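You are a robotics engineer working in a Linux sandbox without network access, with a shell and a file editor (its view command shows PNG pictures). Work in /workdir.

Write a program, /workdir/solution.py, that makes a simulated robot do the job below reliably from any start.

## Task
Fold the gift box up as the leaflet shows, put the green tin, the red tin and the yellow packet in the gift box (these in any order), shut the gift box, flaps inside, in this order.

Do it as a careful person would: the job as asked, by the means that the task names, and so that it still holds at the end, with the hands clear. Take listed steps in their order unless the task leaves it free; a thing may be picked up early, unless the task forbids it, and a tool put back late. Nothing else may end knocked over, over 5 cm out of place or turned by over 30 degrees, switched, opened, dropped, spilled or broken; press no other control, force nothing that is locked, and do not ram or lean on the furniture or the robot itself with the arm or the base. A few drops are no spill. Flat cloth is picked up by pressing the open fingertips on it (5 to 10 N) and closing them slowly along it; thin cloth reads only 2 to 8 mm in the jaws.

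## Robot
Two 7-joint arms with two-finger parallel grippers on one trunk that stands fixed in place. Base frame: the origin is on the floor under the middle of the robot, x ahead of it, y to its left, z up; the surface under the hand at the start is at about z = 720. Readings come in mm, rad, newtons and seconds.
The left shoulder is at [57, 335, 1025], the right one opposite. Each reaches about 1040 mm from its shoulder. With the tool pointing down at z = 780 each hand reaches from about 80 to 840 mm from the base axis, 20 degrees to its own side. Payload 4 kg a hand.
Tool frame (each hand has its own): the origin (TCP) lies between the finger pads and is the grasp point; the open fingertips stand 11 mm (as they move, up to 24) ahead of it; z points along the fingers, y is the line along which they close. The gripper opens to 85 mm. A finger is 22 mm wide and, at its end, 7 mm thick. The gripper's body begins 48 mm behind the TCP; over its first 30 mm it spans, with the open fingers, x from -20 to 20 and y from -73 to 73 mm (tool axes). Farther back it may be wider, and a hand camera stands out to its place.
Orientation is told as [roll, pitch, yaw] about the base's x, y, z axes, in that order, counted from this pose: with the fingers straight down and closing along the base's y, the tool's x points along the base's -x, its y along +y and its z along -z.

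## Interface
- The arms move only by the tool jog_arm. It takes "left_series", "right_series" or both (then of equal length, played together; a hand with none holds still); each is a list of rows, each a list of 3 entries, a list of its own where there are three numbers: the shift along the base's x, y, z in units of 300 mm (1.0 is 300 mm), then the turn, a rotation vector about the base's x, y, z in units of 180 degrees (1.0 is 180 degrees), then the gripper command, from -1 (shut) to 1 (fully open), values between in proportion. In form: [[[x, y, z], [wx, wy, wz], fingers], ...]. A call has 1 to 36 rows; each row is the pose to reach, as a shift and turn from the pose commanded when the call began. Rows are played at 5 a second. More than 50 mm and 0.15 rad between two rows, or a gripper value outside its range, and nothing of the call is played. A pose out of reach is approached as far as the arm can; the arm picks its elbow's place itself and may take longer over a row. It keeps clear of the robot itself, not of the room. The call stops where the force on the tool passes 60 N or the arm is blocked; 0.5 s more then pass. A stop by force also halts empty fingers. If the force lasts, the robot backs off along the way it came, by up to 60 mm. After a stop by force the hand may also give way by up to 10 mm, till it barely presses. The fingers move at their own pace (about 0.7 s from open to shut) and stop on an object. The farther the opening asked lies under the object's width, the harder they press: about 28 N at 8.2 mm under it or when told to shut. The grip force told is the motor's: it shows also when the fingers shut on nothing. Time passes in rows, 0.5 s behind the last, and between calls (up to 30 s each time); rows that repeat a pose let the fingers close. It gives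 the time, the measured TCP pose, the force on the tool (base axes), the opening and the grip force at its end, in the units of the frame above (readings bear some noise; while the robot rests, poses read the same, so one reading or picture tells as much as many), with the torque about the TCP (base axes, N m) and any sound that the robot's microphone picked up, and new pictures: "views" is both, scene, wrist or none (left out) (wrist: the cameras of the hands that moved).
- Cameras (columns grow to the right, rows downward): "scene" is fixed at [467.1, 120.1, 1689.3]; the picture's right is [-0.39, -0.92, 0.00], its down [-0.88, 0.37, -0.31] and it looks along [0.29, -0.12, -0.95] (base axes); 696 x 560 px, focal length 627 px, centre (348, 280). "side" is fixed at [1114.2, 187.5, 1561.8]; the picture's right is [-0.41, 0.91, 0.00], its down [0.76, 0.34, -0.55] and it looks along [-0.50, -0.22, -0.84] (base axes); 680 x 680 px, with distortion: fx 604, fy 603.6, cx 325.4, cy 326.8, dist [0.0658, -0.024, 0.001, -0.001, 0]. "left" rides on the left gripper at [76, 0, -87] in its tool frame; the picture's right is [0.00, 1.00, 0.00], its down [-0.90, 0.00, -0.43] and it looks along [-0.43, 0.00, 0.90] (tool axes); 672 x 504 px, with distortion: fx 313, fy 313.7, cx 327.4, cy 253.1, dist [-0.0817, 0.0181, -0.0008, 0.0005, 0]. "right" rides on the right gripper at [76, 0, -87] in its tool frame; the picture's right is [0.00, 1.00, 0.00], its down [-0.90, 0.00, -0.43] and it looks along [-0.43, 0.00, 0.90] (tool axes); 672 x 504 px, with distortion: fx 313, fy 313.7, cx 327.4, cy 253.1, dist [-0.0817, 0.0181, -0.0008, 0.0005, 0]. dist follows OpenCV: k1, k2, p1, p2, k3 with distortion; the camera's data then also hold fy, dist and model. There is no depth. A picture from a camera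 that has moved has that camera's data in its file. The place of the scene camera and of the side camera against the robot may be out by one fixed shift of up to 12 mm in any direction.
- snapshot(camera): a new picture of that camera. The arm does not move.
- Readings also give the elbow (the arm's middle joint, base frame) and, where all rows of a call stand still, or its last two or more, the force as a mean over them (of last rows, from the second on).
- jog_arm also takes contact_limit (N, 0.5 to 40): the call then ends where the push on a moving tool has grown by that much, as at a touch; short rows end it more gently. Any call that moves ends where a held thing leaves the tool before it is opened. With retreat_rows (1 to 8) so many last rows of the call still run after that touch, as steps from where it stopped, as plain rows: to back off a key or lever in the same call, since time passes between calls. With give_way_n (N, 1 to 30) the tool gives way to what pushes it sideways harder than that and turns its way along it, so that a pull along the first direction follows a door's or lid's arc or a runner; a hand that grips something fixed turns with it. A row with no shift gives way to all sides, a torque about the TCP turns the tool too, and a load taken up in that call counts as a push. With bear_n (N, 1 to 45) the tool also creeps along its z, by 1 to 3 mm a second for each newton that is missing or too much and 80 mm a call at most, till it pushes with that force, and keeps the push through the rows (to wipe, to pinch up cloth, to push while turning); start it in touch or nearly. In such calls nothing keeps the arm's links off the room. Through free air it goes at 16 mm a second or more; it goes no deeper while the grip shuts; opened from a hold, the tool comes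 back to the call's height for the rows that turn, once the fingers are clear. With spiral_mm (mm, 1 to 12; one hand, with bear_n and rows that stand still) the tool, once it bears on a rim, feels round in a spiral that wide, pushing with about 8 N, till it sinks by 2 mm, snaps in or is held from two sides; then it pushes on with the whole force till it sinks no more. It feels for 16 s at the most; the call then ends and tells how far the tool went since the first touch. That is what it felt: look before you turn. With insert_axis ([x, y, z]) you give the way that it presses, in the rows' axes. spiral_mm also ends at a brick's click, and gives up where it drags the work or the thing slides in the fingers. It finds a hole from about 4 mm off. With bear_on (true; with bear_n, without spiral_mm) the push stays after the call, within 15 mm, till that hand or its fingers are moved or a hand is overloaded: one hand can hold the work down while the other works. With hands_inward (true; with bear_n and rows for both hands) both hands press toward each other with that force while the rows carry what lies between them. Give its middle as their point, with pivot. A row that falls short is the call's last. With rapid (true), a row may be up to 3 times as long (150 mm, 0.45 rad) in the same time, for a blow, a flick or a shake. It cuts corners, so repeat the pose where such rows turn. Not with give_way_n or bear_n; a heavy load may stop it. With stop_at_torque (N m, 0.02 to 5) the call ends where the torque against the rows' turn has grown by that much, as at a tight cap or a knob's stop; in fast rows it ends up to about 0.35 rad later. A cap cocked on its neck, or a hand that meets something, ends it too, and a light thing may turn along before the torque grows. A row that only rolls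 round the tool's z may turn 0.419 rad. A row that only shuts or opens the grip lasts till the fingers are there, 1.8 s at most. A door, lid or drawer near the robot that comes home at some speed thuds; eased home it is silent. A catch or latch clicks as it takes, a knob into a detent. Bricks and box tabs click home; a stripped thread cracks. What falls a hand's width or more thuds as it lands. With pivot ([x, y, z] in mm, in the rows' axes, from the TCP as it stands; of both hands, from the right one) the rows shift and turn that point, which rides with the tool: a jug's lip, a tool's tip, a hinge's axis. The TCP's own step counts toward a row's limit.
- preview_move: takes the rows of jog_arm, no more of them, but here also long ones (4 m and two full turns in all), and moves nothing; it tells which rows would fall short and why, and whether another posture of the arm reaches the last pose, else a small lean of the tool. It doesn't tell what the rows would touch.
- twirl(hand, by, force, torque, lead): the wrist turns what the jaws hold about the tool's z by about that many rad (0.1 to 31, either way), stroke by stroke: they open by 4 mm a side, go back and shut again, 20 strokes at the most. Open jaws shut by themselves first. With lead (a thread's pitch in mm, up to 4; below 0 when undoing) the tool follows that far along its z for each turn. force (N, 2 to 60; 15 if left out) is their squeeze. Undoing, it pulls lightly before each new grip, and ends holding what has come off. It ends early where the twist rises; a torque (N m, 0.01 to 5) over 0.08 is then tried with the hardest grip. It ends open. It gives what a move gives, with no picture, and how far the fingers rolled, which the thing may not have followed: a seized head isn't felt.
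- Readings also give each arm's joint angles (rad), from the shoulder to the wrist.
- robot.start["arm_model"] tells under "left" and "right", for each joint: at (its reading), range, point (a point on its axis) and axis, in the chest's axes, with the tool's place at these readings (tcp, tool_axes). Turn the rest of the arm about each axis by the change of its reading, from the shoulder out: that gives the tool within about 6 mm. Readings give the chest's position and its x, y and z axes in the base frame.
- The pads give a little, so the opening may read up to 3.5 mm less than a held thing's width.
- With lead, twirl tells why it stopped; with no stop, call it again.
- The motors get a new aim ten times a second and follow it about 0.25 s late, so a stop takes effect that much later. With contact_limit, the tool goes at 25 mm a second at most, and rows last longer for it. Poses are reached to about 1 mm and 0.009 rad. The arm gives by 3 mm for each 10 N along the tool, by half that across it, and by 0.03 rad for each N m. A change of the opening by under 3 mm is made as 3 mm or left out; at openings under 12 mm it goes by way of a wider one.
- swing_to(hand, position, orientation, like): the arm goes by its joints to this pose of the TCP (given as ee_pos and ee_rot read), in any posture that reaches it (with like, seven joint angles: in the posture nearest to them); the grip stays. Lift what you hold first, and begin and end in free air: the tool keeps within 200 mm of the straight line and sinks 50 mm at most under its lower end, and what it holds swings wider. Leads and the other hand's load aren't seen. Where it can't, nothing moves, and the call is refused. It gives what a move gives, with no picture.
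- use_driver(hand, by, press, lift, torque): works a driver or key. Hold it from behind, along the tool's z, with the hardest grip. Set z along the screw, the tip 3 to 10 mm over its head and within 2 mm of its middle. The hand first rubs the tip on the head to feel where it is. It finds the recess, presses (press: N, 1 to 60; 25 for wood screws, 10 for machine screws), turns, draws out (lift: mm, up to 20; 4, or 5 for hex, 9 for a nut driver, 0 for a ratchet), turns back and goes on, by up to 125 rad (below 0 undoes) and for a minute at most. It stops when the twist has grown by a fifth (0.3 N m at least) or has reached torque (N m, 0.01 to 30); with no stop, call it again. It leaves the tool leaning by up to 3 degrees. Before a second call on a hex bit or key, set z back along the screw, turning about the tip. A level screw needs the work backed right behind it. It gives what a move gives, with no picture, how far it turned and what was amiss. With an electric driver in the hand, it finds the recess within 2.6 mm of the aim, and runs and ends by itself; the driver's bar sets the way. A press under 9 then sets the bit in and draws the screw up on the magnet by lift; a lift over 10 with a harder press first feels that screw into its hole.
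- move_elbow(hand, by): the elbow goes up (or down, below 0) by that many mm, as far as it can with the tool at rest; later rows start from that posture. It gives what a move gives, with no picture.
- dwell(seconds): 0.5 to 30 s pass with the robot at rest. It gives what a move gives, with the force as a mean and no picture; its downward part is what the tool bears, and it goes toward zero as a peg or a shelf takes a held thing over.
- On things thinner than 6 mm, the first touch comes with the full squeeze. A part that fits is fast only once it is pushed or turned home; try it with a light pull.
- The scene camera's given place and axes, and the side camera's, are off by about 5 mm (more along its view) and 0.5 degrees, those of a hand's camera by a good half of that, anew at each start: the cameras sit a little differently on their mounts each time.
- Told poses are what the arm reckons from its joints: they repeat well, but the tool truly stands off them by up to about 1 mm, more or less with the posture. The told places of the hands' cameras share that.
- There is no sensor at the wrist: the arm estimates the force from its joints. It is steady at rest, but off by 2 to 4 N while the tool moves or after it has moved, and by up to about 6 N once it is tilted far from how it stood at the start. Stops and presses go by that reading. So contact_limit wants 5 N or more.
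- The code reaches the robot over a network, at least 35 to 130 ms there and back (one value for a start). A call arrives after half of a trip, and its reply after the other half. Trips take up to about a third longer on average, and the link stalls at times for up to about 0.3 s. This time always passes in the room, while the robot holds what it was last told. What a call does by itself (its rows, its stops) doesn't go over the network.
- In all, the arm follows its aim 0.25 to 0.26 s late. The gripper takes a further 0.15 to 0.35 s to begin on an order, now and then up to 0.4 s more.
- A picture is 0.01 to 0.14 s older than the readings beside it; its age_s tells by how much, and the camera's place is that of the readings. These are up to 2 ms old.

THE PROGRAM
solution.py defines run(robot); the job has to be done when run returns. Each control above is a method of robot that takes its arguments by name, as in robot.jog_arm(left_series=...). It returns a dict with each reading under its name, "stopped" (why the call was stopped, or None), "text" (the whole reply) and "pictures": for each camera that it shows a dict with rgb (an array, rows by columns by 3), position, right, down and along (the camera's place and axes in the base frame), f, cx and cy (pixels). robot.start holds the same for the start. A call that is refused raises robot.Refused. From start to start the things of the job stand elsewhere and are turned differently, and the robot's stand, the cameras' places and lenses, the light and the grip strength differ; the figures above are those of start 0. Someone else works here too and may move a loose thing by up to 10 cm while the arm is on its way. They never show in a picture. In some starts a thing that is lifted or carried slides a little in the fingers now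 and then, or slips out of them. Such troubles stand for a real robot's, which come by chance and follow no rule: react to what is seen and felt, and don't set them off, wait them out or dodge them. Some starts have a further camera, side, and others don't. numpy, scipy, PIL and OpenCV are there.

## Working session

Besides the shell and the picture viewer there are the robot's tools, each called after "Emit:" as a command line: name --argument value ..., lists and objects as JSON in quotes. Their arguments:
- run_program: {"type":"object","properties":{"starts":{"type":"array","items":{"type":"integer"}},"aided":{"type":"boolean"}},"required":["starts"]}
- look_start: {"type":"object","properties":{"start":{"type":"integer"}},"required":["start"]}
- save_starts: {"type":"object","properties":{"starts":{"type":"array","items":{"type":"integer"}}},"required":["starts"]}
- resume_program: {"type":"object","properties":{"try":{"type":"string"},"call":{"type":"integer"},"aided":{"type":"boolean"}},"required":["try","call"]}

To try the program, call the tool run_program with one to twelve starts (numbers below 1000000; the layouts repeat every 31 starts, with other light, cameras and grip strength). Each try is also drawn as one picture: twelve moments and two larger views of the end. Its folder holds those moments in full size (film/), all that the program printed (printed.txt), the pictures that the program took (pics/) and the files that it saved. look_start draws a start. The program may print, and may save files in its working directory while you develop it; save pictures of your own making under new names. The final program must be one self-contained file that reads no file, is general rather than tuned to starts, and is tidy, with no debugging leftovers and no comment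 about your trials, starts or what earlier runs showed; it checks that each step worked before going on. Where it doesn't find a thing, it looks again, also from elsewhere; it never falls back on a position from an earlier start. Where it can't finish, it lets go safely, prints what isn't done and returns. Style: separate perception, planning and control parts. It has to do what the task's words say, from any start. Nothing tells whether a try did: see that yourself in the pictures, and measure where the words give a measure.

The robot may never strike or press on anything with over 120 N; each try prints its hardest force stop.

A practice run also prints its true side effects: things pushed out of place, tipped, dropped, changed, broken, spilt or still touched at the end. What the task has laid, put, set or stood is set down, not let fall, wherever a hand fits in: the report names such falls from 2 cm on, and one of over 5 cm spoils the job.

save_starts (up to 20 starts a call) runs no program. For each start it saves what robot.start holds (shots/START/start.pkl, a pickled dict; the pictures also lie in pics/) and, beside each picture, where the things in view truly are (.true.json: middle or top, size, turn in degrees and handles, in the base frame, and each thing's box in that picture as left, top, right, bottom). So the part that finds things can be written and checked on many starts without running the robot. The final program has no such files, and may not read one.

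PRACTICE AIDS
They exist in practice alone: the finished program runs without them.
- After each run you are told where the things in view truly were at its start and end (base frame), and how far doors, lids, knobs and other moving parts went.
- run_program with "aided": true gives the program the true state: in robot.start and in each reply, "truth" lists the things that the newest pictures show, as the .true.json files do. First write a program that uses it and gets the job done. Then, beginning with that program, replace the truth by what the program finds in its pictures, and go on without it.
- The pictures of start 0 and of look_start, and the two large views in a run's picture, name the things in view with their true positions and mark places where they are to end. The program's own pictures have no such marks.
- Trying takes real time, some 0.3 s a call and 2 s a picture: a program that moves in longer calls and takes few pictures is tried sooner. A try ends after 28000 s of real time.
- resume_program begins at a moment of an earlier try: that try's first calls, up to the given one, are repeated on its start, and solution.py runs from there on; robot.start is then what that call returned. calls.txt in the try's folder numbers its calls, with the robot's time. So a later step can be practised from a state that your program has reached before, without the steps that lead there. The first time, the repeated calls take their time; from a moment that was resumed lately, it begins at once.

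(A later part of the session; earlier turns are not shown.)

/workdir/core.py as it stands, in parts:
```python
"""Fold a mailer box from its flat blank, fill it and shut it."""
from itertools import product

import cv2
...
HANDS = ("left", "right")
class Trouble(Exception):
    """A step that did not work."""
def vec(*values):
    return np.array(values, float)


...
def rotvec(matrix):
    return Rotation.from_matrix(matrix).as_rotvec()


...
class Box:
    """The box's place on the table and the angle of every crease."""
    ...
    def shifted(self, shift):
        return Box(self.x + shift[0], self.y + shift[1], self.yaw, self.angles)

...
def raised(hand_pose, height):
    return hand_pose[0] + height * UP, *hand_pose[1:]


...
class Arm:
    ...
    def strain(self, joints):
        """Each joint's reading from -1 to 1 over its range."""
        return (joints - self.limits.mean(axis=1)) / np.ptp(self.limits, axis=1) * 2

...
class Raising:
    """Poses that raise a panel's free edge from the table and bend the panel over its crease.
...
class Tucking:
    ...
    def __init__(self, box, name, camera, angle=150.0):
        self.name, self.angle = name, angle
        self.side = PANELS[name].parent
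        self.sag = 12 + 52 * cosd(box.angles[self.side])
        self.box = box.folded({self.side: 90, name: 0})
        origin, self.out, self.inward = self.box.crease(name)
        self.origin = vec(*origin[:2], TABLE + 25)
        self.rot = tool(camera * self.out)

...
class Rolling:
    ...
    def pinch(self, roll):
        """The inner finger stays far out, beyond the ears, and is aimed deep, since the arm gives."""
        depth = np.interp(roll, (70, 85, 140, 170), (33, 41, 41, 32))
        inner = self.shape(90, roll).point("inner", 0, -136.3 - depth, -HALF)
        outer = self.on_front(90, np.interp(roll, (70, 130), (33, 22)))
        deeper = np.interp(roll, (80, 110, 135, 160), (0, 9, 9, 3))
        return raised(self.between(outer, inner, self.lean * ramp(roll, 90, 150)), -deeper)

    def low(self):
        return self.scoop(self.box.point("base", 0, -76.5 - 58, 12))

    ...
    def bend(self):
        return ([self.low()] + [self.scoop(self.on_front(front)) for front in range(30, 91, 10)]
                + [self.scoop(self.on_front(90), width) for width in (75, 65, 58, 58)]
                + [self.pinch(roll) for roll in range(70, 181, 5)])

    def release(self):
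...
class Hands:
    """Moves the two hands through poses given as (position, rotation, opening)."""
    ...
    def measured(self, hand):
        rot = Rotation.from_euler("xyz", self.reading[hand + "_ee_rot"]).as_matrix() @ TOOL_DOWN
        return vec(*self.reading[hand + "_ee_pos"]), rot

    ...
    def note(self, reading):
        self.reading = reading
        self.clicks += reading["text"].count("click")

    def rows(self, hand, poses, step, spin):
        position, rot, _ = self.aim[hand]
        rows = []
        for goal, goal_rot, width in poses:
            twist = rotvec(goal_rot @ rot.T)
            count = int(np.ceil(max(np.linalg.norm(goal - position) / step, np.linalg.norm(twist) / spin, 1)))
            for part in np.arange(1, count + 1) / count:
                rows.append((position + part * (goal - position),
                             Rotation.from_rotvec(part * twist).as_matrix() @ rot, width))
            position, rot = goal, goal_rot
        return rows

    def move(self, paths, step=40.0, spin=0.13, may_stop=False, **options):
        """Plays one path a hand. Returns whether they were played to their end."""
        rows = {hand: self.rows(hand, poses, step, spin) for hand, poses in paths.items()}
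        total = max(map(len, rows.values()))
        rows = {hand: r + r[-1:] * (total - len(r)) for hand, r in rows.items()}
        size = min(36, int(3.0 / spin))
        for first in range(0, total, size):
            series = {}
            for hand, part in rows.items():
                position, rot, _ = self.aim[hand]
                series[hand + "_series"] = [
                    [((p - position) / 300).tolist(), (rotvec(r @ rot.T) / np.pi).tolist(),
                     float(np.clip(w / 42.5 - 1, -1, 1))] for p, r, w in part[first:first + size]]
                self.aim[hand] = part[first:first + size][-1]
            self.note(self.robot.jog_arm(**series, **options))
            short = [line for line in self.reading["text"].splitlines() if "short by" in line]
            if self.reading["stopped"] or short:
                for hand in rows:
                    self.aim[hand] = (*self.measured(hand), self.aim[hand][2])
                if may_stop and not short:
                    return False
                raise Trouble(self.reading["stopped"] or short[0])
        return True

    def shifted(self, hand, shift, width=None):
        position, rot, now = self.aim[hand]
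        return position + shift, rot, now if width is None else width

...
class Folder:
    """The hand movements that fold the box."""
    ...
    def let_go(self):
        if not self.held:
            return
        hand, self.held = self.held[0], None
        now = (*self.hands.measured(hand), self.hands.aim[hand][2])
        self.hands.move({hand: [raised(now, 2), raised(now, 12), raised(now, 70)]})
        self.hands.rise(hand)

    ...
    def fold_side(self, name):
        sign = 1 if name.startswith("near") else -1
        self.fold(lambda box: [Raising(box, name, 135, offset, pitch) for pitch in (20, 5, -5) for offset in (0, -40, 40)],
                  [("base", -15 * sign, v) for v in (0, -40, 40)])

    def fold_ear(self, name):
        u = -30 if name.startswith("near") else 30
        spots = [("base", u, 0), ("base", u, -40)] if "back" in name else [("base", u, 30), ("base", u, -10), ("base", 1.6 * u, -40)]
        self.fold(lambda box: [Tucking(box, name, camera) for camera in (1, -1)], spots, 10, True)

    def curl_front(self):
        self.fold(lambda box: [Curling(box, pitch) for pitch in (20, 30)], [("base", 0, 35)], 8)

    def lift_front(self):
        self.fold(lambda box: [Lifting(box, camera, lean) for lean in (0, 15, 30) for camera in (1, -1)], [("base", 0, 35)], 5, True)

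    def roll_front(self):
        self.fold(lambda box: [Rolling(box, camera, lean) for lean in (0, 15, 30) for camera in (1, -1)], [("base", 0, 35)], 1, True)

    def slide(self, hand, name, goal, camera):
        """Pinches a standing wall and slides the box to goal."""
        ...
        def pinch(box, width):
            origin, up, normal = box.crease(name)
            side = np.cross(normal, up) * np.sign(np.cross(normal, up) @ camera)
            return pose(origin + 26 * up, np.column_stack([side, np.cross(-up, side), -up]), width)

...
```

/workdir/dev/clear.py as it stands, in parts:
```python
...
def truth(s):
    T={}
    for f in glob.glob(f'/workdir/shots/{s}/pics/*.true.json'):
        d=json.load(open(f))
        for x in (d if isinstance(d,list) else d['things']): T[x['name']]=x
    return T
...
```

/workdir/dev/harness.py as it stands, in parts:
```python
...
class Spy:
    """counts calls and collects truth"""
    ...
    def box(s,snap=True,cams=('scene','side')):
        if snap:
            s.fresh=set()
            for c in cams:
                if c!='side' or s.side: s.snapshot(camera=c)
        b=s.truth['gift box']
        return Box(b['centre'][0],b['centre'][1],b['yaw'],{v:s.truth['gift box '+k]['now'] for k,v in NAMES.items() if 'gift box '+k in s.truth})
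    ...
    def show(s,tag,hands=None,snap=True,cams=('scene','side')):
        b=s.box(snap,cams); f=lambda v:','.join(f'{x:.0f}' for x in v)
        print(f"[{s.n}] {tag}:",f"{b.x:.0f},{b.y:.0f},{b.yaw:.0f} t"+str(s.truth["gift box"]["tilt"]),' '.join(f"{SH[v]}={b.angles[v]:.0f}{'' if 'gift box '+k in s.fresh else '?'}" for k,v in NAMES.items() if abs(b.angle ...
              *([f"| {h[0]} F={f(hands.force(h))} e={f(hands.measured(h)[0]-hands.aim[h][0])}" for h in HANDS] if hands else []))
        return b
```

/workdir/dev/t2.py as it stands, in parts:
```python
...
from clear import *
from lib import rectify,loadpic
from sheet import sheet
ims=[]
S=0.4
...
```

```bash
cd /workdir && python - <<'E'
s=open('core.py').read()
old=s[s.index("    def move(self, paths"):s.index("    def shifted(self, hand, shift")]
new='''    def play(self, rows, **options):
        """One call. Returns how many rows were played, and what ended the call early, if anything."""
        series = {}
        for hand, part in rows.items():
            position, rot, _ = self.aim[hand]
            series[hand + "_series"] = [[((p - position) / 300).tolist(), (rotvec(r @ rot.T) / np.pi).tolist(),
                                         float(np.clip(w / 42.5 - 1, -1, 1))] for p, r, w in part]
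        self.note(self.robot.jog_arm(**series, **options))
        reason = self.reading["stopped"] or next((line for line in self.reading["text"].splitlines()
                                                  if "short by" in line), None)
        last = re.search(r"row (\\d+)", reason or "")
        played = int(last.group(1)) if last else len(part)
        for hand, part in rows.items():
            self.aim[hand] = (*self.measured(hand), part[played - 1][2]) if reason else part[-1]
        return played, reason

    def move(self, paths, step=40.0, spin=0.13, may_stop=False, **options):
        """Plays one path a hand. Returns whether they were played to their end.

        Card that slips between the fingers, or a pose that is missed by little, does not end the paths.
        """
        setbacks = 0
        while True:
            rows = {hand: self.rows(hand, poses, step, spin) for hand, poses in paths.items()}
            total = max(map(len, rows.values()))
            size = min(total, 36, int(3.0 / spin))
            played, reason = self.play({hand: (r + r[-1:] * total)[:size] for hand, r in rows.items()}, **options)
            if reason:
                setbacks += 1
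                short = re.search(r"short by ([\\d.]+) mm and ([\\d.]+) rad", reason)
                slight = "left the tool" in reason or short and float(short[1]) < 4 and float(short[2]) < 0.15
                if may_stop and not short:
                    return False
                if not slight or setbacks > 12:
                    raise Trouble(reason)
            if played >= total:
                return True
            paths = {hand: r[played:] or r[-1:] for hand, r in rows.items()}

'''
s=s.replace(old,new)
s=s.replace("from itertools import product\n","import re\nfrom itertools import product\n")
s=s.replace("count = int(np.ceil(max(np.linalg.norm(goal - position) / step, np.linalg.norm(twist) / spin, 1)))",
            "count = int(np.ceil(max(np.linalg.norm(goal - position) / step, np.linalg.norm(twist) / spin, 1) - 1e-6))")
open('core.py','w').write(s)
E
grep -n "" runs/026_start22/calls.txt | sed -n '195,200p'
cat > solution.py <<'E'
import sys; sys.path.insert(0,'/workdir/dev')
from harness import *
def run(robot):
    spy=Spy(robot,155); hands=Hands(spy); f=Folder(hands,lambda: spy.box())
    f.report=lambda tag: spy.show(tag,hands)
    try:
        f.curl_front(); spy.show('raised')
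        f.lift_front(); spy.show('lifted')
        f.verbose=6
        f.roll_front(); spy.show('rolled')
        f.let_go(); spy.show('free')
    except Trouble as e: print('TROUBLE',e,[hands.arms[h].strain(vec(*hands.reading[h+'_joint angles'])).round(2) for h in HANDS])
E
```

```text
195:195 424.7 s jog_arm
196:196 424.8 s snapshot
197:197 424.8 s snapshot
198:198 424.9 s snapshot
199:199 425.0 s snapshot
200:200 433.0 s swing_to
```

Emit:
resume_program --try "019_start22" --call 155 --aided true

```text
start 22: the program ran to its end; ended at 457 s after 78 calls; force stops 0; side effects: none; picture: runs/027_start22/film.png
truly, at the start (base frame, mm): gift box middle [664.0, -268.0, 721.0], turned 163.0 degrees; green tin middle [795.0, 42.0, 735.0], turned -88.0 degrees; gift box inside top [664.0, -270.0, 723.0], turned 163.0 degrees; red tin middle [700.0, 38.0, 735.0], turned -88.0 degrees; yellow packet middle [600.0, 35.0, 735.0], turned -88.0 degrees; gift box right back ear middle [526.0, -333.0, 721.0], turned to 0.0 degrees (shut 90.0, open 0.0); gift box right side middle [556.0, -235.0, 721.0], turned to -0.0 degrees (shut 90.0, open 0.0); gift box right lid wing middle [507.0, -434.0, 721.0], turned to 0.0 degrees (shut 90.0, open 0.0); narrow parts board middle [695.0, 38.0, 723.0], turned -88.0 degrees; gift box back wall middle [634.0, -367.0, 721.0], turned to -0.0 degrees (shut 90.0, open 0.0); gift box right front ear middle [586.0, -137.0, 721.0], turned to -0.0 degrees (shut 90.0, open 0.0); gift box lid middle [606.0, -461.0, 721.0], turned to 0.0 degrees (shut 90.0, open 0.0); gift box front wall middle [694.0, -169.0, 721.0], turned to -0.0 degrees (shut 90.0, open 0.0); gift box wall top middle [703.0, -141.0, 721.0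], turned to -0.0 degrees (shut 90.0, open 0.0); gift box lid flap middle [579.0, -550.0, 721.0], turned to 0.0 degrees (shut 90.0, open 0.0); gift box left back ear middle [743.0, -399.0, 721.0], turned to 0.0 degrees (shut 90.0, open 0.0)
truly, at the end (base frame, mm): gift box middle [590.0, -258.0, 721.0], turned 179.0 degrees; green tin middle [795.0, 42.0, 735.0], turned -88.0 degrees; gift box inside top [590.0, -259.0, 723.0], turned 179.0 degrees; red tin middle [700.0, 38.0, 735.0], turned -88.0 degrees; yellow packet middle [600.0, 35.0, 735.0], turned -88.0 degrees; gift box inner wall middle [592.0, -175.0, 778.0], turned to 51.3 degrees (shut 90.0, open 0.0); gift box wall top middle [593.0, -150.0, 766.0], turned to 58.3 degrees (shut 90.0, open 0.0); gift box right front ear middle [530.0, -181.0, 752.0], turned to 85.6 degrees (shut 90.0, open 0.0); gift box front wall middle [592.0, -165.0, 742.0], turned to 51.6 degrees (shut 90.0, open 0.0); gift box left front ear middle [653.0, -184.0, 752.0], turned to 86.2 degrees (shut 90.0, open 0.0); gift box left back ear middle [650.0, -330.0, 752.0], turned to 94.8 degrees (shut 90.0, open 0.0); gift box right side middle [499.0, -255.0, 748.0], turned to 81.4 degrees (shut 90.0, open 0.0); gift box right back ear middle [527.0, -327.0, 752.0], turned to 94.8 degrees (shut 90.0, open 0.0); gift box left side middle [680.0, -260.0, 748.0], turned to 81.2 degrees (shut 90.0, open 0.0); gift box back wall middle [587.0, -361.0, 722.0], turned to 0.0 degrees (shut 90.0, open 0.0); gift box lid middle [585.0, -459.0, 722.0], turned to -0.0 degrees (shut 90.0, open 0.0)
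truly, parts that move: gift box right back ear turns from 90 (shut) to 0 (open) degrees: 0 at the start, 0 to 94.9 on the way, 94.8 at the end; gift box right side turns from 90 (shut) to 0 (open) degrees: -0 at the start, -0 to 88.6 on the way, 81.4 at the end; gift box right lid wing turns from 90 (shut) to 0 (open) degrees: 0 at the start, 0 to 0 on the way, 0 at the end; gift box back wall turns from 90 (shut) to 0 (open) degrees: -0 at the start, -0.1 to 1.8 on the way, 0 at the end; gift box right front ear turns from 90 (shut) to 0 (open) degrees: -0 at the start, -0 to 108.8 on the way, 85.6 at the end; gift box lid turns from 90 (shut) to 0 (open) degrees: 0 at the start, -0.3 to 0.1 on the way, -0 at the end; gift box front wall turns from 90 (shut) to 0 (open) degrees: -0 at the start, -0 to 92.1 on the way, 51.6 at the end; gift box wall top turns from 90 (shut) to 0 (open) degrees: -0 at the start, -0 to 110.7 on the way, 58.3 at the end
share 50 (0, 'left') [ 591. -292.  748.] lean 10.0
push 9.9
[172] bent: 589,-261,179 t0 NS=79 FS=80 NBE=95 FBE=95 NFE=96 FFE=94 front=12 top=111 inner=11 | l F=1,4,1 e=1,2,0 | r F=-2,-1,33 e=5,-0,20
[176] raised: 589,-261,179 t0 NS=79 FS=80 NBE=95 FBE=95 NFE=96 FFE=94 front=3 top=64 inner=4
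share 36 (4, 'left') [ 592. -303.  750.] lean 20.0
[194] bent: 589,-261,179 t0 NS=79 FS=80 NBE=95 FBE=95 NFE=96 FFE=94 front=54 top=56 inner=2 | l F=-1,2,0 e=-0,1,-1 | r F=2,2,32 e=8,2,20
[198] lifted: 589,-261,179 t0 NS=79 FS=80 NBE=95 FBE=95 NFE=96 FFE=94 front=28 top=65 inner=3
kept 5 left
[207] 0: 589,-261,179 t0 NS=79 FS=80 NBE=95 FBE=95 NFE=96 FFE=94 front=64 top=64 inner=3 | l F=2,4,-2 e=0,2,-1 | r F=1,1,32 e=8,2,20
[210] 6: 589,-261,179 t0 NS=79 FS=80 NBE=95 FBE=95 NFE=96 FFE=95 front=86 top=61 inner=3 | l F=2,3,-1 e=0,1,1 | r F=2,1,32 e=8,2,20
[213] 12: 589,-261,179 t0 NS=83 FS=83 NBE=95 FBE=95 NFE=109 FFE=108 front=92 top=65 inner=14 | l F=-0,5,6 e=1,-1,8 | r F=2,1,32 e=8,2,20
[216] 18: 589,-261,179 t0 NS=85 FS=84 NBE=95 FBE=95 NFE=104 FFE=103 front=91 top=37 inner=68 | l F=-5,10,25 e=1,-2,23 | r F=2,1,31 e=8,2,20
[217] STOP stopped in row 7 (left hand): the held thing left the tool; the commanded pose is now the measured one
[219] 24: 590,-262,179 t0 NS=89 FS=89 NBE=95 FBE=95 NFE=90 FFE=90 front=88 top=84 inner=76 | l F=0,1,1 e=0,0,0 | r F=-1,1,2 e=8,1,21
[222] 30: 589,-260,179 t2 NS=88 FS=88 NBE=95 FBE=95 NFE=92 FFE=92 front=90 top=75 inner=94 back=2 | l F=1,-0,6 e=-1,-4,5 | r F=-0,3,4 e=8,2,22
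[225] bent: 589,-260,179 t1 NS=88 FS=88 NBE=95 FBE=95 NFE=91 FFE=91 front=90 top=72 inner=99 back=1 | l F=0,0,5 e=-1,-2,3 | r F=0,2,3 e=8,2,21
[229] rolled: 590,-258,179 t0 NS=81 FS=81 NBE=95 FBE=95 NFE=86 FFE=86 front=52 top=58 inner=51
[233] free: 590,-258,179 t0 NS=81 FS=81 NBE=95 FBE=95 NFE=86 FFE=86 front=52 top=58 inner=51
```

```bash
cd /workdir && python - <<'E'
s=open('core.py').read()
s=s.replace('''        for hand, part in rows.items():
            self.aim[hand] = (*self.measured(hand), part[played - 1][2]) if reason else part[-1]
        return played, reason
''','''        self.aim.update({hand: part[played - 1] for hand, part in rows.items()})
        if reason:
            for hand in HANDS if self.reading["stopped"] else rows:
                self.aim[hand] = (*self.measured(hand), self.aim[hand][2])
        return played, reason
''')
s=s.replace('''        setbacks = 0
        while True:
''','''        setbacks, still = 0, {hand: self.aim[hand] for hand in HANDS if hand not in paths}
        while True:
''')
s=s.replace('''            if played >= total:
                return True
            paths = {hand: r[played:] or r[-1:] for hand, r in rows.items()}
''','''                for hand, aim in still.items():
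                    if self.aim[hand] is not aim:
                        self.play({hand: self.rows(hand, [aim], 10, spin)})
            if played >= total:
                return True
            paths = {hand: r[played:] or r[-1:] for hand, r in rows.items()}
''')
s=s.replace('''                + [self.pinch(roll) for roll in range(70, 181, 5)])
''','''                + [self.pinch(roll) for roll in range(70, 181, 5)] + [self.squeeze(depth) for depth in (0, 0, 0, 0, 3, 6, 9)])
''')
s=s.replace('''    def low(self):''','''    def squeeze(self, depth):
        return *raised(self.pinch(180), -depth)[:2], 0

    def low(self):''')
s=s.replace("Raising(box, name, 135, offset, pitch)","Raising(box, name, 150, offset, pitch)")
open('core.py','w').write(s)
E
cat > solution.py <<'E'
import sys; sys.path.insert(0,'/workdir/dev')
from harness import *
def run(robot):
    spy=Spy(robot,0); hands=Hands(spy); f=Folder(hands,lambda: spy.box())
    f.report=lambda tag: spy.show(tag,hands)
    try:
        t=spy.truth['narrow parts board']; print(t)
        f.fold_side('near side'); spy.show('near')
        f.slide('right','near side',Box(430,-230,180),Y); spy.show('slid')
        f.fold_side('far side'); spy.show('far')
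    except Trouble as e: print('TROUBLE',e,[hands.arms[h].strain(vec(*hands.reading[h+'_joint angles'])).round(2) for h in HANDS])
E
python - <<'E'
import sys; sys.path.insert(0,'/workdir/dev'); sys.path.insert(0,'/workdir')
from clear import *
for s in (26,3,10):
    t=truth(s); 
    t={x['name']:x for x in t} if isinstance(t,list) else t
    print(s,t['gift box']['centre'],t['gift box']['yaw'],t['narrow parts board']['centre'],t['narrow parts board']['yaw'])
E
```

```text
26 [486.0, -71.0, 721.0] 175.0 [596.0, 241.0, 723.0] -55.0Traceback (most recent call last):
  File "<stdin>", line 6, in <module>
KeyError: 'narrow parts board'
```

Emit:
run_program --starts '[26]' --aided true

```text
start 26: the program ran to its end; ended at 138 s after 62 calls; force stops 0; side effects: gift box is still touched; picture: runs/028_start26/film.png
truly, at the start (base frame, mm): gift box middle [486.0, -71.0, 721.0], turned 175.0 degrees; green tin middle [678.0, 298.0, 735.0], turned -55.0 degrees; gift box inside top [486.0, -72.0, 723.0], turned 175.0 degrees; red tin middle [600.0, 244.0, 735.0], turned -55.0 degrees; yellow packet middle [518.0, 187.0, 735.0], turned -55.0 degrees; narrow parts board middle [596.0, 241.0, 723.0], turned -55.0 degrees; gift box left side middle [599.0, -81.0, 721.0], turned to -0.0 degrees (shut 90.0, open 0.0); gift box back wall middle [477.0, -174.0, 721.0], turned to -0.0 degrees (shut 90.0, open 0.0); gift box left back ear middle [590.0, -183.0, 721.0], turned to 0.0 degrees (shut 90.0, open 0.0); gift box front wall middle [496.0, 32.0, 721.0], turned to -0.0 degrees (shut 90.0, open 0.0); gift box inner wall middle [501.0, 91.0, 721.0], turned to -0.0 degrees (shut 90.0, open 0.0); gift box left front ear middle [608.0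, 21.0, 721.0], turned to -0.0 degrees (shut 90.0, open 0.0); gift box right side middle [374.0, -60.0, 721.0], turned to -0.0 degrees (shut 90.0, open 0.0); gift box lid middle [468.0, -271.0, 721.0], turned to 0.0 degrees (shut 90.0, open 0.0); gift box right back ear middle [365.0, -162.0, 721.0], turned to 0.0 degrees (shut 90.0, open 0.0); gift box left lid wing middle [569.0, -284.0, 721.0], turned to 0.0 degrees (shut 90.0, open 0.0)
truly, at the end (base frame, mm): gift box middle [430.0, -231.0, 721.0], turned 180.0 degrees; green tin middle [678.0, 298.0, 735.0], turned -55.0 degrees; gift box inside top [430.0, -232.0, 723.0], turned 180.0 degrees; red tin middle [600.0, 244.0, 735.0], turned -55.0 degrees; yellow packet middle [518.0, 187.0, 735.0], turned -55.0 degrees; gift box right side middle [341.0, -230.0, 748.0], turned to 84.9 degrees (shut 90.0, open 0.0); gift box back wall middle [429.0, -334.0, 721.0], turned to 0.1 degrees (shut 90.0, open 0.0); gift box front wall middle [430.0, -127.0, 722.0], turned to 0.0 degrees (shut 90.0, open 0.0); gift box left side middle [518.0, -231.0, 748.0], turned to 85.3 degrees (shut 90.0, open 0.0); gift box right back ear middle [337.0, -333.0, 747.0], turned to -8.0 degrees (shut 90.0, open 0.0); gift box right front ear middle [337.0, -128.0, 748.0], turned to -8.0 degrees (shut 90.0, open 0.0); gift box wall top middle [430.0, -97.0, 722.0], turned to -0.0 degrees (shut 90.0, open 0.0); gift box left back ear middle [522.0, -333.0, 748.0], turned to -8.0 degrees (shut 90.0, open 0.0); gift box left front ear middle [523.0, -129.0, 748.0], turned to -8.1 degrees (shut 90.0, open 0.0); gift box inner wall middle [430.0, -68.0, 722.0], turned to -0.0 degrees (shut 90.0, open 0.0); gift box lid middle [429.0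, -432.0, 722.0], turned to -0.1 degrees (shut 90.0, open 0.0)
truly, parts that move: gift box left side turns from 90 (shut) to 0 (open) degrees: -0 at the start, -0 to 143.5 on the way, 85.3 at the end; gift box back wall turns from 90 (shut) to 0 (open) degrees: -0 at the start, -0.1 to 0.1 on the way, 0.1 at the end; gift box left back ear turns from 90 (shut) to 0 (open) degrees: 0 at the start, -20.3 to 0.2 on the way, -8 at the end; gift box front wall turns from 90 (shut) to 0 (open) degrees: -0 at the start, -0 to 0.1 on the way, 0 at the end; gift box inner wall turns from 90 (shut) to 0 (open) degrees: -0 at the start, -0 to -0 on the way, -0 at the end; gift box left front ear turns from 90 (shut) to 0 (open) degrees: -0 at the start, -20.3 to 0.1 on the way, -8.1 at the end; gift box right side turns from 90 (shut) to 0 (open) degrees: -0 at the start, -0 to 143.3 on the way, 84.9 at the end; gift box lid turns from 90 (shut) to 0 (open) degrees: 0 at the start, -0.1 to 0.1 on the way, -0.1 at the end
{'name': 'narrow parts board', 'centre': [596.0, 241.0, 723.0], 'size': [100.0, 280.0, 6.0], 'yaw': -55.0, 'tilt': 0, 'foot_top_z': [720.0, 726.0]}
share 50 (0, 'left') [509. -72. 750.] lean 20.0
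push 9.1
[18] bent: 489,-70,175 t0 NS=143 NBE=-20 NFE=-20 | l F=-5,1,5 e=-3,-1,3 | r F=0,-1,33 e=5,3,19
[22] near: 489,-70,175 t0 NS=85 NBE=-8 NFE=-8
[34] pinched: 489,-70,175 t0 NS=85 NBE=-8 NFE=-8 | l F=-2,0,0 e=0,-0,-0 | r F=-1,0,1 e=0,0,0
[39] slid: 430,-230,180 t0 NS=85 NBE=-8 NFE=-8
share 50 (0, 'right') [ 407. -230.  749.] lean 20.0
push 10.6
[58] bent: 430,-231,180 t0 NS=85 FS=144 NBE=-8 FBE=-20 NFE=-8 FFE=-20 | l F=-3,-0,32 e=3,-8,25 | r F=8,1,5 e=3,-0,4
[62] far: 430,-231,180 t0 NS=85 FS=85 NBE=-8 FBE=-8 NFE=-8 FFE=-8
```

```bash
cd /workdir && sed -i 's/Raising(box, name, 150, offset, pitch)/Raising(box, name, 158, offset, pitch)/' core.py && cat > solution.py <<'E'
import sys; sys.path.insert(0,'/workdir/dev')
from harness import *
def run(robot):
    spy=Spy(robot,0); hands=Hands(spy); f=Folder(hands,lambda: spy.box())
    f.report=lambda tag: spy.show(tag,hands)
    try:
        f.fold_side('near side'); spy.show('near')
        f.slide('right','near side',Box(430,-230,180),Y); spy.show('slid')
        f.fold_side('far side'); spy.show('far')
        for n in ('near back ear','far back ear','far front ear','near front ear'): f.fold_ear(n)
        f.let_go(); spy.show('ears')
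        f.curl_front(); spy.show('curled')
        f.lift_front(); f.let_go(); spy.show('lifted')
        f.verbose=6
        f.roll_front(); spy.show('rolled')
        f.let_go(); spy.show('free')
    except Trouble as e: print('TROUBLE',e,[hands.arms[h].strain(vec(*hands.reading[h+'_joint angles'])).round(2) for h in HANDS])
E
```

```text
(no output)
```

Emit:
run_program --starts '[26]' --aided true

```text
start 26: the program ran to its end; ended at 452 s after 229 calls; force stops 0; side effects: none; picture: runs/029_start26/film.png
truly, at the start (base frame, mm): gift box middle [486.0, -71.0, 721.0], turned 175.0 degrees; green tin middle [678.0, 298.0, 735.0], turned -55.0 degrees; gift box inside top [486.0, -72.0, 723.0], turned 175.0 degrees; red tin middle [600.0, 244.0, 735.0], turned -55.0 degrees; yellow packet middle [518.0, 187.0, 735.0], turned -55.0 degrees; narrow parts board middle [596.0, 241.0, 723.0], turned -55.0 degrees; gift box left side middle [599.0, -81.0, 721.0], turned to -0.0 degrees (shut 90.0, open 0.0); gift box back wall middle [477.0, -174.0, 721.0], turned to -0.0 degrees (shut 90.0, open 0.0); gift box left back ear middle [590.0, -183.0, 721.0], turned to 0.0 degrees (shut 90.0, open 0.0); gift box front wall middle [496.0, 32.0, 721.0], turned to -0.0 degrees (shut 90.0, open 0.0); gift box inner wall middle [501.0, 91.0, 721.0], turned to -0.0 degrees (shut 90.0, open 0.0); gift box left front ear middle [608.0, 21.0, 721.0], turned to -0.0 degrees (shut 90.0, open 0.0); gift box right side middle [374.0, -60.0, 721.0], turned to -0.0 degrees (shut 90.0, open 0.0); gift box lid middle [468.0, -271.0, 721.0], turned to 0.0 degrees (shut 90.0, open 0.0); gift box right back ear middle [365.0, -162.0, 721.0], turned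 to 0.0 degrees (shut 90.0, open 0.0); gift box left lid wing middle [569.0, -284.0, 721.0], turned to 0.0 degrees (shut 90.0, open 0.0)
truly, at the end (base frame, mm): gift box middle [434.0, -236.0, 721.0], turned 180.0 degrees; green tin middle [678.0, 298.0, 735.0], turned -55.0 degrees; gift box inside top [434.0, -237.0, 723.0], turned 180.0 degrees; red tin middle [600.0, 244.0, 735.0], turned -55.0 degrees; yellow packet middle [518.0, 187.0, 735.0], turned -55.0 degrees; gift box inner wall middle [434.0, -147.0, 783.0], turned to 1.6 degrees (shut 90.0, open 0.0); gift box wall top middle [434.0, -125.0, 763.0], turned to 87.8 degrees (shut 90.0, open 0.0); gift box front wall middle [434.0, -141.0, 741.0], turned to 47.3 degrees (shut 90.0, open 0.0); gift box left side middle [524.0, -236.0, 748.0], turned to 81.8 degrees (shut 90.0, open 0.0); gift box right side middle [340.0, -235.0, 747.0], turned to 73.2 degrees (shut 90.0, open 0.0); gift box left front ear middle [536.0, -136.0, 746.0], turned to -24.0 degrees (shut 90.0, open 0.0); gift box back wall middle [434.0, -339.0, 722.0], turned to 0.4 degrees (shut 90.0, open 0.0); gift box right front ear middle [328.0, -136.0, 743.0], turned to -25.3 degrees (shut 90.0, open 0.0); gift box left back ear middle [533.0, -337.0, 746.0], turned to -18.2 degrees (shut 90.0, open 0.0); gift box right back ear middle [330.0, -336.0, 744.0], turned to -19.6 degrees (shut 90.0, open 0.0); gift box lid middle [434.0, -437.0, 722.0], turned to -0.5 degrees (shut 90.0, open 0.0)
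truly, parts that move: gift box left side turns from 90 (shut) to 0 (open) degrees: -0 at the start, -0 to 151.3 on the way, 81.8 at the end; gift box back wall turns from 90 (shut) to 0 (open) degrees: -0 at the start, -0 to 1.2 on the way, 0.4 at the end; gift box left back ear turns from 90 (shut) to 0 (open) degrees: 0 at the start, -46.2 to 0.1 on the way, -18.2 at the end; gift box front wall turns from 90 (shut) to 0 (open) degrees: -0 at the start, -0 to 84.2 on the way, 47.3 at the end; gift box inner wall turns from 90 (shut) to 0 (open) degrees: -0 at the start, -0 to 8.9 on the way, 1.6 at the end; gift box left front ear turns from 90 (shut) to 0 (open) degrees: -0 at the start, -46.3 to -0 on the way, -24 at the end; gift box right side turns from 90 (shut) to 0 (open) degrees: -0 at the start, -0 to 151.5 on the way, 73.2 at the end; gift box lid turns from 90 (shut) to 0 (open) degrees: 0 at the start, -0.7 to 0 on the way, -0.5 at the end
 431,-232,-180 t0 NS=90 FS=90 NBE=-19 FBE=-18 NFE=-25 FFE=-23 | l F=-3,3,35 e=4,-9,26 | r F=-0,-0,0 e=0,-0,0
share 50 (0, 'left') [ 399. -266.  749.] lean 10.0
[119] bent: 431,-232,-180 t0 NS=90 FS=91 NBE=-19 FBE=-18 NFE=-25 FFE=-18 | l F=0,1,-1 e=-0,0,-0 | r F=-4,-1,34 e=1,0,14
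share 50 (0, 'left') [ 463. -265.  749.] lean 10.0
[138] bent: 432,-231,-180 t0 NS=90 FS=90 NBE=-19 FBE=-18 NFE=-20 FFE=-18 | l F=-1,1,1 e=-1,0,1 | r F=-2,-0,33 e=4,1,15
[144] ears: 432,-231,-180 t0 NS=90 FS=90 NBE=-19 FBE=-18 NFE=-19 FFE=-18
share 50 (0, 'left') [ 431. -270.  748.] lean 10.0
push 11.2
[161] bent: 433,-235,-180 t0 NS=89 FS=89 NBE=-20 FBE=-18 NFE=-22 FFE=-22 front=28 top=102 inner=7 | l F=1,5,3 e=2,3,1 | r F=1,-6,31 e=5,-4,13
[165] curled: 433,-235,-180 t0 NS=89 FS=89 NBE=-20 FBE=-18 NFE=-22 FFE=-22 front=13 top=59 inner=1
share 50 (0, 'left') [ 431. -282.  750.] lean 30.0
[181] bent: 433,-235,-180 t0 NS=87 FS=86 NBE=-20 FBE=-18 NFE=-28 FFE=-27 front=54 top=57 | l F=1,2,-1 e=0,1,-0 | r F=-1,-0,34 e=0,0,12
[187] lifted: 433,-235,-180 t0 NS=87 FS=86 NBE=-20 FBE=-18 NFE=-25 FFE=-24 front=28 top=59 inner=1
share 50 (0, 'left') [ 431. -282.  750.] lean 30.0
[200] 0: 433,-235,-180 t0 NS=83 FS=83 NBE=-20 FBE=-18 NFE=-30 FFE=-29 front=64 top=59 inner=1 | l F=-0,6,-3 e=0,2,-1 | r F=-2,-2,39 e=0,-0,13
[203] 6: 433,-235,180 t0 NS=78 FS=81 NBE=-20 FBE=-18 NFE=-27 FFE=-30 front=69 top=67 inner=1 | l F=-0,13,2 e=0,6,-0 | r F=-2,-2,39 e=0,-0,14
[206] 12: 433,-235,180 t0 NS=78 FS=80 NBE=-20 FBE=-18 NFE=-27 FFE=-28 front=69 top=92 inner=6 | l F=-2,16,9 e=1,6,4 | r F=-2,-3,38 e=1,-0,14
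[209] 18: 434,-235,180 t0 NS=78 FS=80 NBE=-20 FBE=-18 NFE=-28 FFE=-28 front=70 top=117 inner=9 | l F=1,7,1 e=1,2,1 | r F=-2,-3,39 e=1,-1,13
[212] 24: 434,-235,-180 t1 NS=74 FS=77 NBE=-20 FBE=-18 NFE=-32 FFE=-31 front=83 top=142 inner=8 | l F=1,7,0 e=1,3,0 | r F=-2,-3,40 e=1,-1,14
[215] 30: 434,-235,-180 t1 NS=74 FS=79 NBE=-20 FBE=-18 NFE=-32 FFE=-40 front=84 top=147 inner=6 back=1 | l F=0,5,-1 e=1,-1,2 | r F=-2,-3,41 e=0,-1,14
[218] 36: 434,-235,-180 t0 NS=73 FS=81 NBE=-20 FBE=-18 NFE=-32 FFE=-39 front=84 top=148 inner=5 | l F=-4,10,11 e=1,-1,9 | r F=-2,-3,39 e=0,-1,14
[221] bent: 434,-235,180 t0 NS=73 FS=81 NBE=-20 FBE=-18 NFE=-32 FFE=-39 front=84 top=148 inner=4 | l F=-2,9,11 e=1,-1,9 | r F=-1,-3,39 e=1,-1,14
[225] rolled: 434,-236,180 t0 NS=73 FS=82 NBE=-20 FBE=-18 NFE=-25 FFE=-24 front=47 top=88 inner=2
[229] free: 434,-236,180 t0 NS=73 FS=82 NBE=-20 FBE=-18 NFE=-25 FFE=-24 front=47 top=88 inner=2
```

```bash
cd /workdir && sed -i 's/Raising(box, name, 158, offset, pitch)/Raising(box, name, 156, offset, pitch)/; s/self.sag = 12 + 52 \* cosd(box.angles\[self.side\])/self.sag = 12 + 52 * cosd(box.angles[self.side]) - 59 * sind(min(box.angles[name], 0))/' core.py && grep -n "self.sag" core.py && grep -n "far:" runs/029_start26/printed.txt
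cat > solution.py <<'E'
import sys; sys.path.insert(0,'/workdir/dev')
from harness import *
def run(robot):
    spy=Spy(robot,62); hands=Hands(spy); f=Folder(hands,lambda: spy.box())
    f.report=lambda tag: spy.show(tag,hands)
    try:
        for n in ('near back ear','far back ear','far front ear','near front ear'): f.fold_ear(n)
        f.let_go(); spy.show('ears')
        f.curl_front(); spy.show('curled')
        f.lift_front(); f.let_go(); spy.show('lifted')
        f.verbose=6
        f.roll_front(); spy.show('rolled')
        f.let_go(); spy.show('free')
    except Trouble as e: print('TROUBLE',e,[hands.arms[h].strain(vec(*hands.reading[h+'_joint angles'])).round(2) for h in HANDS])
E
sed -n '34,44p' runs/029_start26/calls.txt
```

```text
434:        self.sag = 12 + 52 * cosd(box.angles[self.side]) - 59 * sind(min(box.angles[name], 0))
451:        return position - self.sag * self.inward, rot, width
10:[62] far: 429,-230,-180 t0 NS=90 FS=90 NBE=-25 FBE=-23 NFE=-25 FFE=-23
34 77.1 s snapshot
35 80.9 s jog_arm
36 83.5 s jog_arm
37 84.4 s jog_arm
38 84.5 s snapshot
39 84.5 s snapshot
40 84.6 s snapshot
41 84.7 s snapshot
42 89.8 s jog_arm
43 95.6 s swing_to
44 97.2 s jog_arm
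```

```bash
cd /workdir && cat > solution.py <<'E'
import sys; sys.path.insert(0,'/workdir/dev')
from harness import *
def run(robot):
    spy=Spy(robot,0); hands=Hands(spy); f=Folder(hands,lambda: spy.box())
    f.report=lambda tag: spy.show(tag,hands)
    try:
        f.fold_side('near side')
        f.slide('right','near side',Box(430,-230,180),Y)
        f.fold_side('far side'); f.let_go(); spy.show('far')
        for n in ('near back ear','far back ear','far front ear','near front ear'): f.fold_ear(n)
        f.let_go(); spy.show('ears')
        f.curl_front(); spy.show('curled')
        f.lift_front(); f.let_go(); spy.show('lifted')
        f.verbose=6
        f.roll_front(); spy.show('rolled')
        f.let_go(); spy.show('free')
    except Trouble as e: print('TROUBLE',e,[hands.arms[h].strain(vec(*hands.reading[h+'_joint angles'])).round(2) for h in HANDS])
E
```

```text
(no output)
```

Emit:
run_program --starts '[26]' --aided true

```text
start 26: the program ran to its end; ended at 140 s after 62 calls; force stops 0; side effects: none; picture: runs/030_start26/film.png
truly, at the start (base frame, mm): gift box middle [486.0, -71.0, 721.0], turned 175.0 degrees; green tin middle [678.0, 298.0, 735.0], turned -55.0 degrees; gift box inside top [486.0, -72.0, 723.0], turned 175.0 degrees; red tin middle [600.0, 244.0, 735.0], turned -55.0 degrees; yellow packet middle [518.0, 187.0, 735.0], turned -55.0 degrees; narrow parts board middle [596.0, 241.0, 723.0], turned -55.0 degrees; gift box left side middle [599.0, -81.0, 721.0], turned to -0.0 degrees (shut 90.0, open 0.0); gift box back wall middle [477.0, -174.0, 721.0], turned to -0.0 degrees (shut 90.0, open 0.0); gift box left back ear middle [590.0, -183.0, 721.0], turned to 0.0 degrees (shut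 90.0, open 0.0); gift box front wall middle [496.0, 32.0, 721.0], turned to -0.0 degrees (shut 90.0, open 0.0); gift box inner wall middle [501.0, 91.0, 721.0], turned to -0.0 degrees (shut 90.0, open 0.0); gift box left front ear middle [608.0, 21.0, 721.0], turned to -0.0 degrees (shut 90.0, open 0.0); gift box right side middle [374.0, -60.0, 721.0], turned to -0.0 degrees (shut 90.0, open 0.0); gift box lid middle [468.0, -271.0, 721.0], turned to 0.0 degrees (shut 90.0, open 0.0); gift box right back ear middle [365.0, -162.0, 721.0], turned to 0.0 degrees (shut 90.0, open 0.0); gift box left lid wing middle [569.0, -284.0, 721.0], turned to 0.0 degrees (shut 90.0, open 0.0)
truly, at the end (base frame, mm): gift box middle [429.0, -231.0, 721.0], turned 180.0 degrees; green tin middle [678.0, 298.0, 735.0], turned -55.0 degrees; gift box inside top [429.0, -232.0, 723.0], turned 180.0 degrees; red tin middle [600.0, 244.0, 735.0], turned -55.0 degrees; yellow packet middle [518.0, 187.0, 735.0], turned -55.0 degrees; gift box left side middle [517.0, -231.0, 748.0], turned to 88.2 degrees (shut 90.0, open 0.0); gift box right side middle [341.0, -230.0, 748.0], turned to 87.3 degrees (shut 90.0, open 0.0); gift box left back ear middle [524.0, -332.0, 748.0], turned to -16.4 degrees (shut 90.0, open 0.0); gift box left front ear middle [525.0, -130.0, 748.0], turned to -16.4 degrees (shut 90.0, open 0.0); gift box right back ear middle [334.0, -332.0, 748.0], turned to -13.3 degrees (shut 90.0, open 0.0); gift box right front ear middle [335.0, -128.0, 748.0], turned to -13.3 degrees (shut 90.0, open 0.0); gift box back wall middle [429.0, -334.0, 722.0], turned to 0.0 degrees (shut 90.0, open 0.0); gift box front wall middle [430.0, -127.0, 722.0], turned to 0.0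 degrees (shut 90.0, open 0.0); gift box wall top middle [430.0, -97.0, 722.0], turned to -0.0 degrees (shut 90.0, open 0.0); gift box inner wall middle [430.0, -68.0, 722.0], turned to -0.0 degrees (shut 90.0, open 0.0); gift box lid middle [428.0, -432.0, 722.0], turned to -0.0 degrees (shut 90.0, open 0.0)
truly, parts that move: gift box left side turns from 90 (shut) to 0 (open) degrees: -0 at the start, -0 to 148.3 on the way, 88.2 at the end; gift box back wall turns from 90 (shut) to 0 (open) degrees: -0 at the start, -0.1 to 0.1 on the way, 0 at the end; gift box left back ear turns from 90 (shut) to 0 (open) degrees: 0 at the start, -34.3 to 0.1 on the way, -16.4 at the end; gift box front wall turns from 90 (shut) to 0 (open) degrees: -0 at the start, -0 to 0.1 on the way, 0 at the end; gift box inner wall turns from 90 (shut) to 0 (open) degrees: -0 at the start, -0 to -0 on the way, -0 at the end; gift box left front ear turns from 90 (shut) to 0 (open) degrees: -0 at the start, -34.3 to 0.1 on the way, -16.4 at the end; gift box right side turns from 90 (shut) to 0 (open) degrees: -0 at the start, -0 to 146.9 on the way, 87.3 at the end; gift box lid turns from 90 (shut) to 0 (open) degrees: 0 at the start, -0.1 to 0.1 on the way, -0 at the end
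share 50 (0, 'left') [509. -72. 750.] lean 20.0
push 10.7
[18] bent: 489,-71,175 t0 NS=147 NBE=-28 NFE=-28 | l F=-6,1,7 e=-3,-2,5 | r F=1,-1,31 e=5,3,18
[32] pinched: 489,-71,175 t0 NS=87 NBE=-13 NFE=-13 | l F=1,1,-0 e=0,-1,-1 | r F=-1,1,1 e=0,0,0
share 50 (0, 'right') [ 407. -230.  749.] lean 20.0
push 11.8
[54] bent: 430,-231,180 t0 NS=87 FS=148 NBE=-13 FBE=-34 NFE=-13 FFE=-34 | l F=-2,1,31 e=3,-8,25 | r F=6,0,7 e=3,0,5
[60] far: 429,-231,180 t0 NS=87 FS=88 NBE=-13 FBE=-16 NFE=-13 FFE=-16
TROUBLE no way to hold the box while folding it [array([ 0.28,  0.42, -0.22, -0.15,  0.3 ,  0.62,  0.5 ]), array([-0.04,  0.43, -0.23, -0.17,  0.14,  0.8 , -0.16])]
```

```bash
cd /workdir && cat dev/t3.py; head -12 runs/029_start26/printed.txt | cut -c1-150; sed -n 11,14p runs/029_start26/printed.txt| cut -c1-150; cat dev/clear.py | head -30
```

```text
import sys,time; sys.path.insert(0,'/workdir/dev')
from clear import *
st=start(0); arms={h:Arm(st,h) for h in HANDS}
class Fake(Folder):
    def __init__(s,box): s.box=box
    def fold(s,plans,spots,seconds=0,keep=0):
        t=time.time()
        try:
            rank,hand,touch=share_work(arms,plans(s.box),[s.box.point(*p,HALF) for p in spots])
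            plan=plans(s.box)[rank]; K=plan.outline(); K=[above(hand,K[0]),*K,above(hand,K[-1])]; qh=arms[other(hand)].posture(*touch[:2]); Q=[arms[hand].posture(*k[:2]) for k in K]
            print('     true',min((round(v),n,i) for i,(k,q) in enumerate(zip(K,Q)) for n,v in (pair(touch,k,arms,qh,q) if hand=='right' else pair(k,touch,arms,q,qh)).items()),'j3',qh[2].round(1),Q[1][2].round(1),'j7',round(Q[1][6],1),[card(touch,b,('base','front'),8) for b in plan.shapes()[-1:]],round(time.time()-t,1))
        except Trouble as e: print(e)


for x,y in((420,-220),(590,-253)):
    print('==',x,y)
    f=Fake(Box(x,y,180,{n:79 if 'side' in n else 89 for n in PANELS if 'side' in n or 'ear' in n.split()}))
    f.raise_front(); f.box.angles.update(front=52); f.kink_front(); f.box.angles.update(front=35,inner=55,top=3)
    f.roll_front()
k=Kinking(f.box,1,0)
for p in k.bend()[-1:]+k.release()[:1]: print(p[0].round(),p[1][:,2].round(2))
share 50 (0, 'left') [509. -72. 750.] lean 20.0
push 10.3
[18] bent: 490,-71,175 t0 NS=152 NBE=-47 NFE=-47 | l F=-4,1,7 e=-1,-2,3 | r F=2,-0,32 e=6,3,19
[22] near: 490,-71,175 t0 NS=90 NBE=-25 NFE=-25
[34] pinched: 489,-71,175 t0 NS=90 NBE=-25 NFE=-25 | l F=0,2,-0 e=1,-1,-0 | r F=-0,1,3 e=-0,0,1
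[39] slid: 429,-230,-180 t0 NS=90 NBE=-25 NFE=-25
share 50 (0, 'right') [ 406. -230.  749.] lean 20.0
push 12.0
[58] bent: 429,-230,-180 t0 NS=90 FS=151 NBE=-25 FBE=-46 NFE=-25 FFE=-46 | l F=-2,2,32 e=3,-9,26 | r F=4,-0,9 e=3,-0,4
[62] far: 429,-230,-180 t0 NS=90 FS=90 NBE=-25 FBE=-23 NFE=-25 FFE=-23
share 50 (0, 'right') [ 460. -222.  750.] lean 20.0
[80] bent: 430,-231,-180 t0 NS=90 FS=90 NBE=-20 FBE=-23 NFE=-25 FFE=-23 | l F=-2,1,31 e=3,-9,25 | r F=0,-1,1 e=0,-0,0
share 50 (0, 'right') [ 460. -222.  750.] lean 20.0
[80] bent: 430,-231,-180 t0 NS=90 FS=90 NBE=-20 FBE=-23 NFE=-25 FFE=-23 | l F=-2,1,31 e=3,-9,25 | r F=0,-1,1 e=0,-0,0
share 50 (0, 'right') [ 400. -223.  750.] lean 20.0
[101] bent: 431,-232,-180 t0 NS=90 FS=90 NBE=-19 FBE=-18 NFE=-25 FFE=-23 | l F=-3,3,35 e=4,-9,26 | r F=-0,-0,0 e=0,-0,0
import sys; sys.path.insert(0,'/workdir')
import numpy as np, pickle, json, glob, functools
from core import *
from scipy.spatial import cKDTree
def boxpts(x,y,z,s=4.):
    g=[np.linspace(a,b,max(2,int(abs(b-a)/s)+2)) for a,b in(x,y,z)]
    P=np.stack(np.meshgrid(*g,indexing='ij'),-1); m=np.zeros(P.shape[:3],bool)
    m[[0,-1]]=m[:,[0,-1]]=m[:,:,[0,-1]]=True
    return P[m]
@functools.lru_cache(None)
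def grip_pts(w):
    a=tip_ahead(w); h=w/2; parts={}
    f=[boxpts((-11,11),(h,h+7),(a-38,a),2.5),boxpts((-11,11),(h+7,h+13),(a-45,a-7),3)]
    l=[]
    for t in np.linspace(0,1,5): 
        y=h+13+15*t; z=a-30-15*t; l.append(boxpts((-13,13),(h+3,y),(z-3,z)))
    ymax=62+11*w/85
    for t in np.linspace(0,1,7):
        y=h+28+(ymax-h-28)*t; z=a-45+(-66-(a-45))*t; l.append(boxpts((-19,19),(y-25,y),(z-4,z),5))
    m=lambda P:np.vstack([P,P*[1,-1,1]])
    parts['finger']=m(np.vstack(f)); parts['link']=m(np.vstack(l))
    parts['body']=np.vstack([boxpts((-20,20),(-40,40),(-78,-48),6),boxpts((-20,20),(-ymax,ymax),(-90,-66),6),boxpts((-55,40),(-42,42),(-150,-82),6)])
    parts['cam']=np.vstack([boxpts((60,97),(-45,45),(-118,-82),6),boxpts((40,70),(-20,20),(-150,-110),6)])
    return parts
def hand_pts(P):
    p,R,w=P
    return {k:v@R.T+p for k,v in grip_pts(round(w)).items()}
def seg(a,b,n=14): return a+np.linspace(0,1,n)[:,None]*(b-a)
def arm_spheres(arm,q):
    t,R,pts,ax=arm.forward(q)
```

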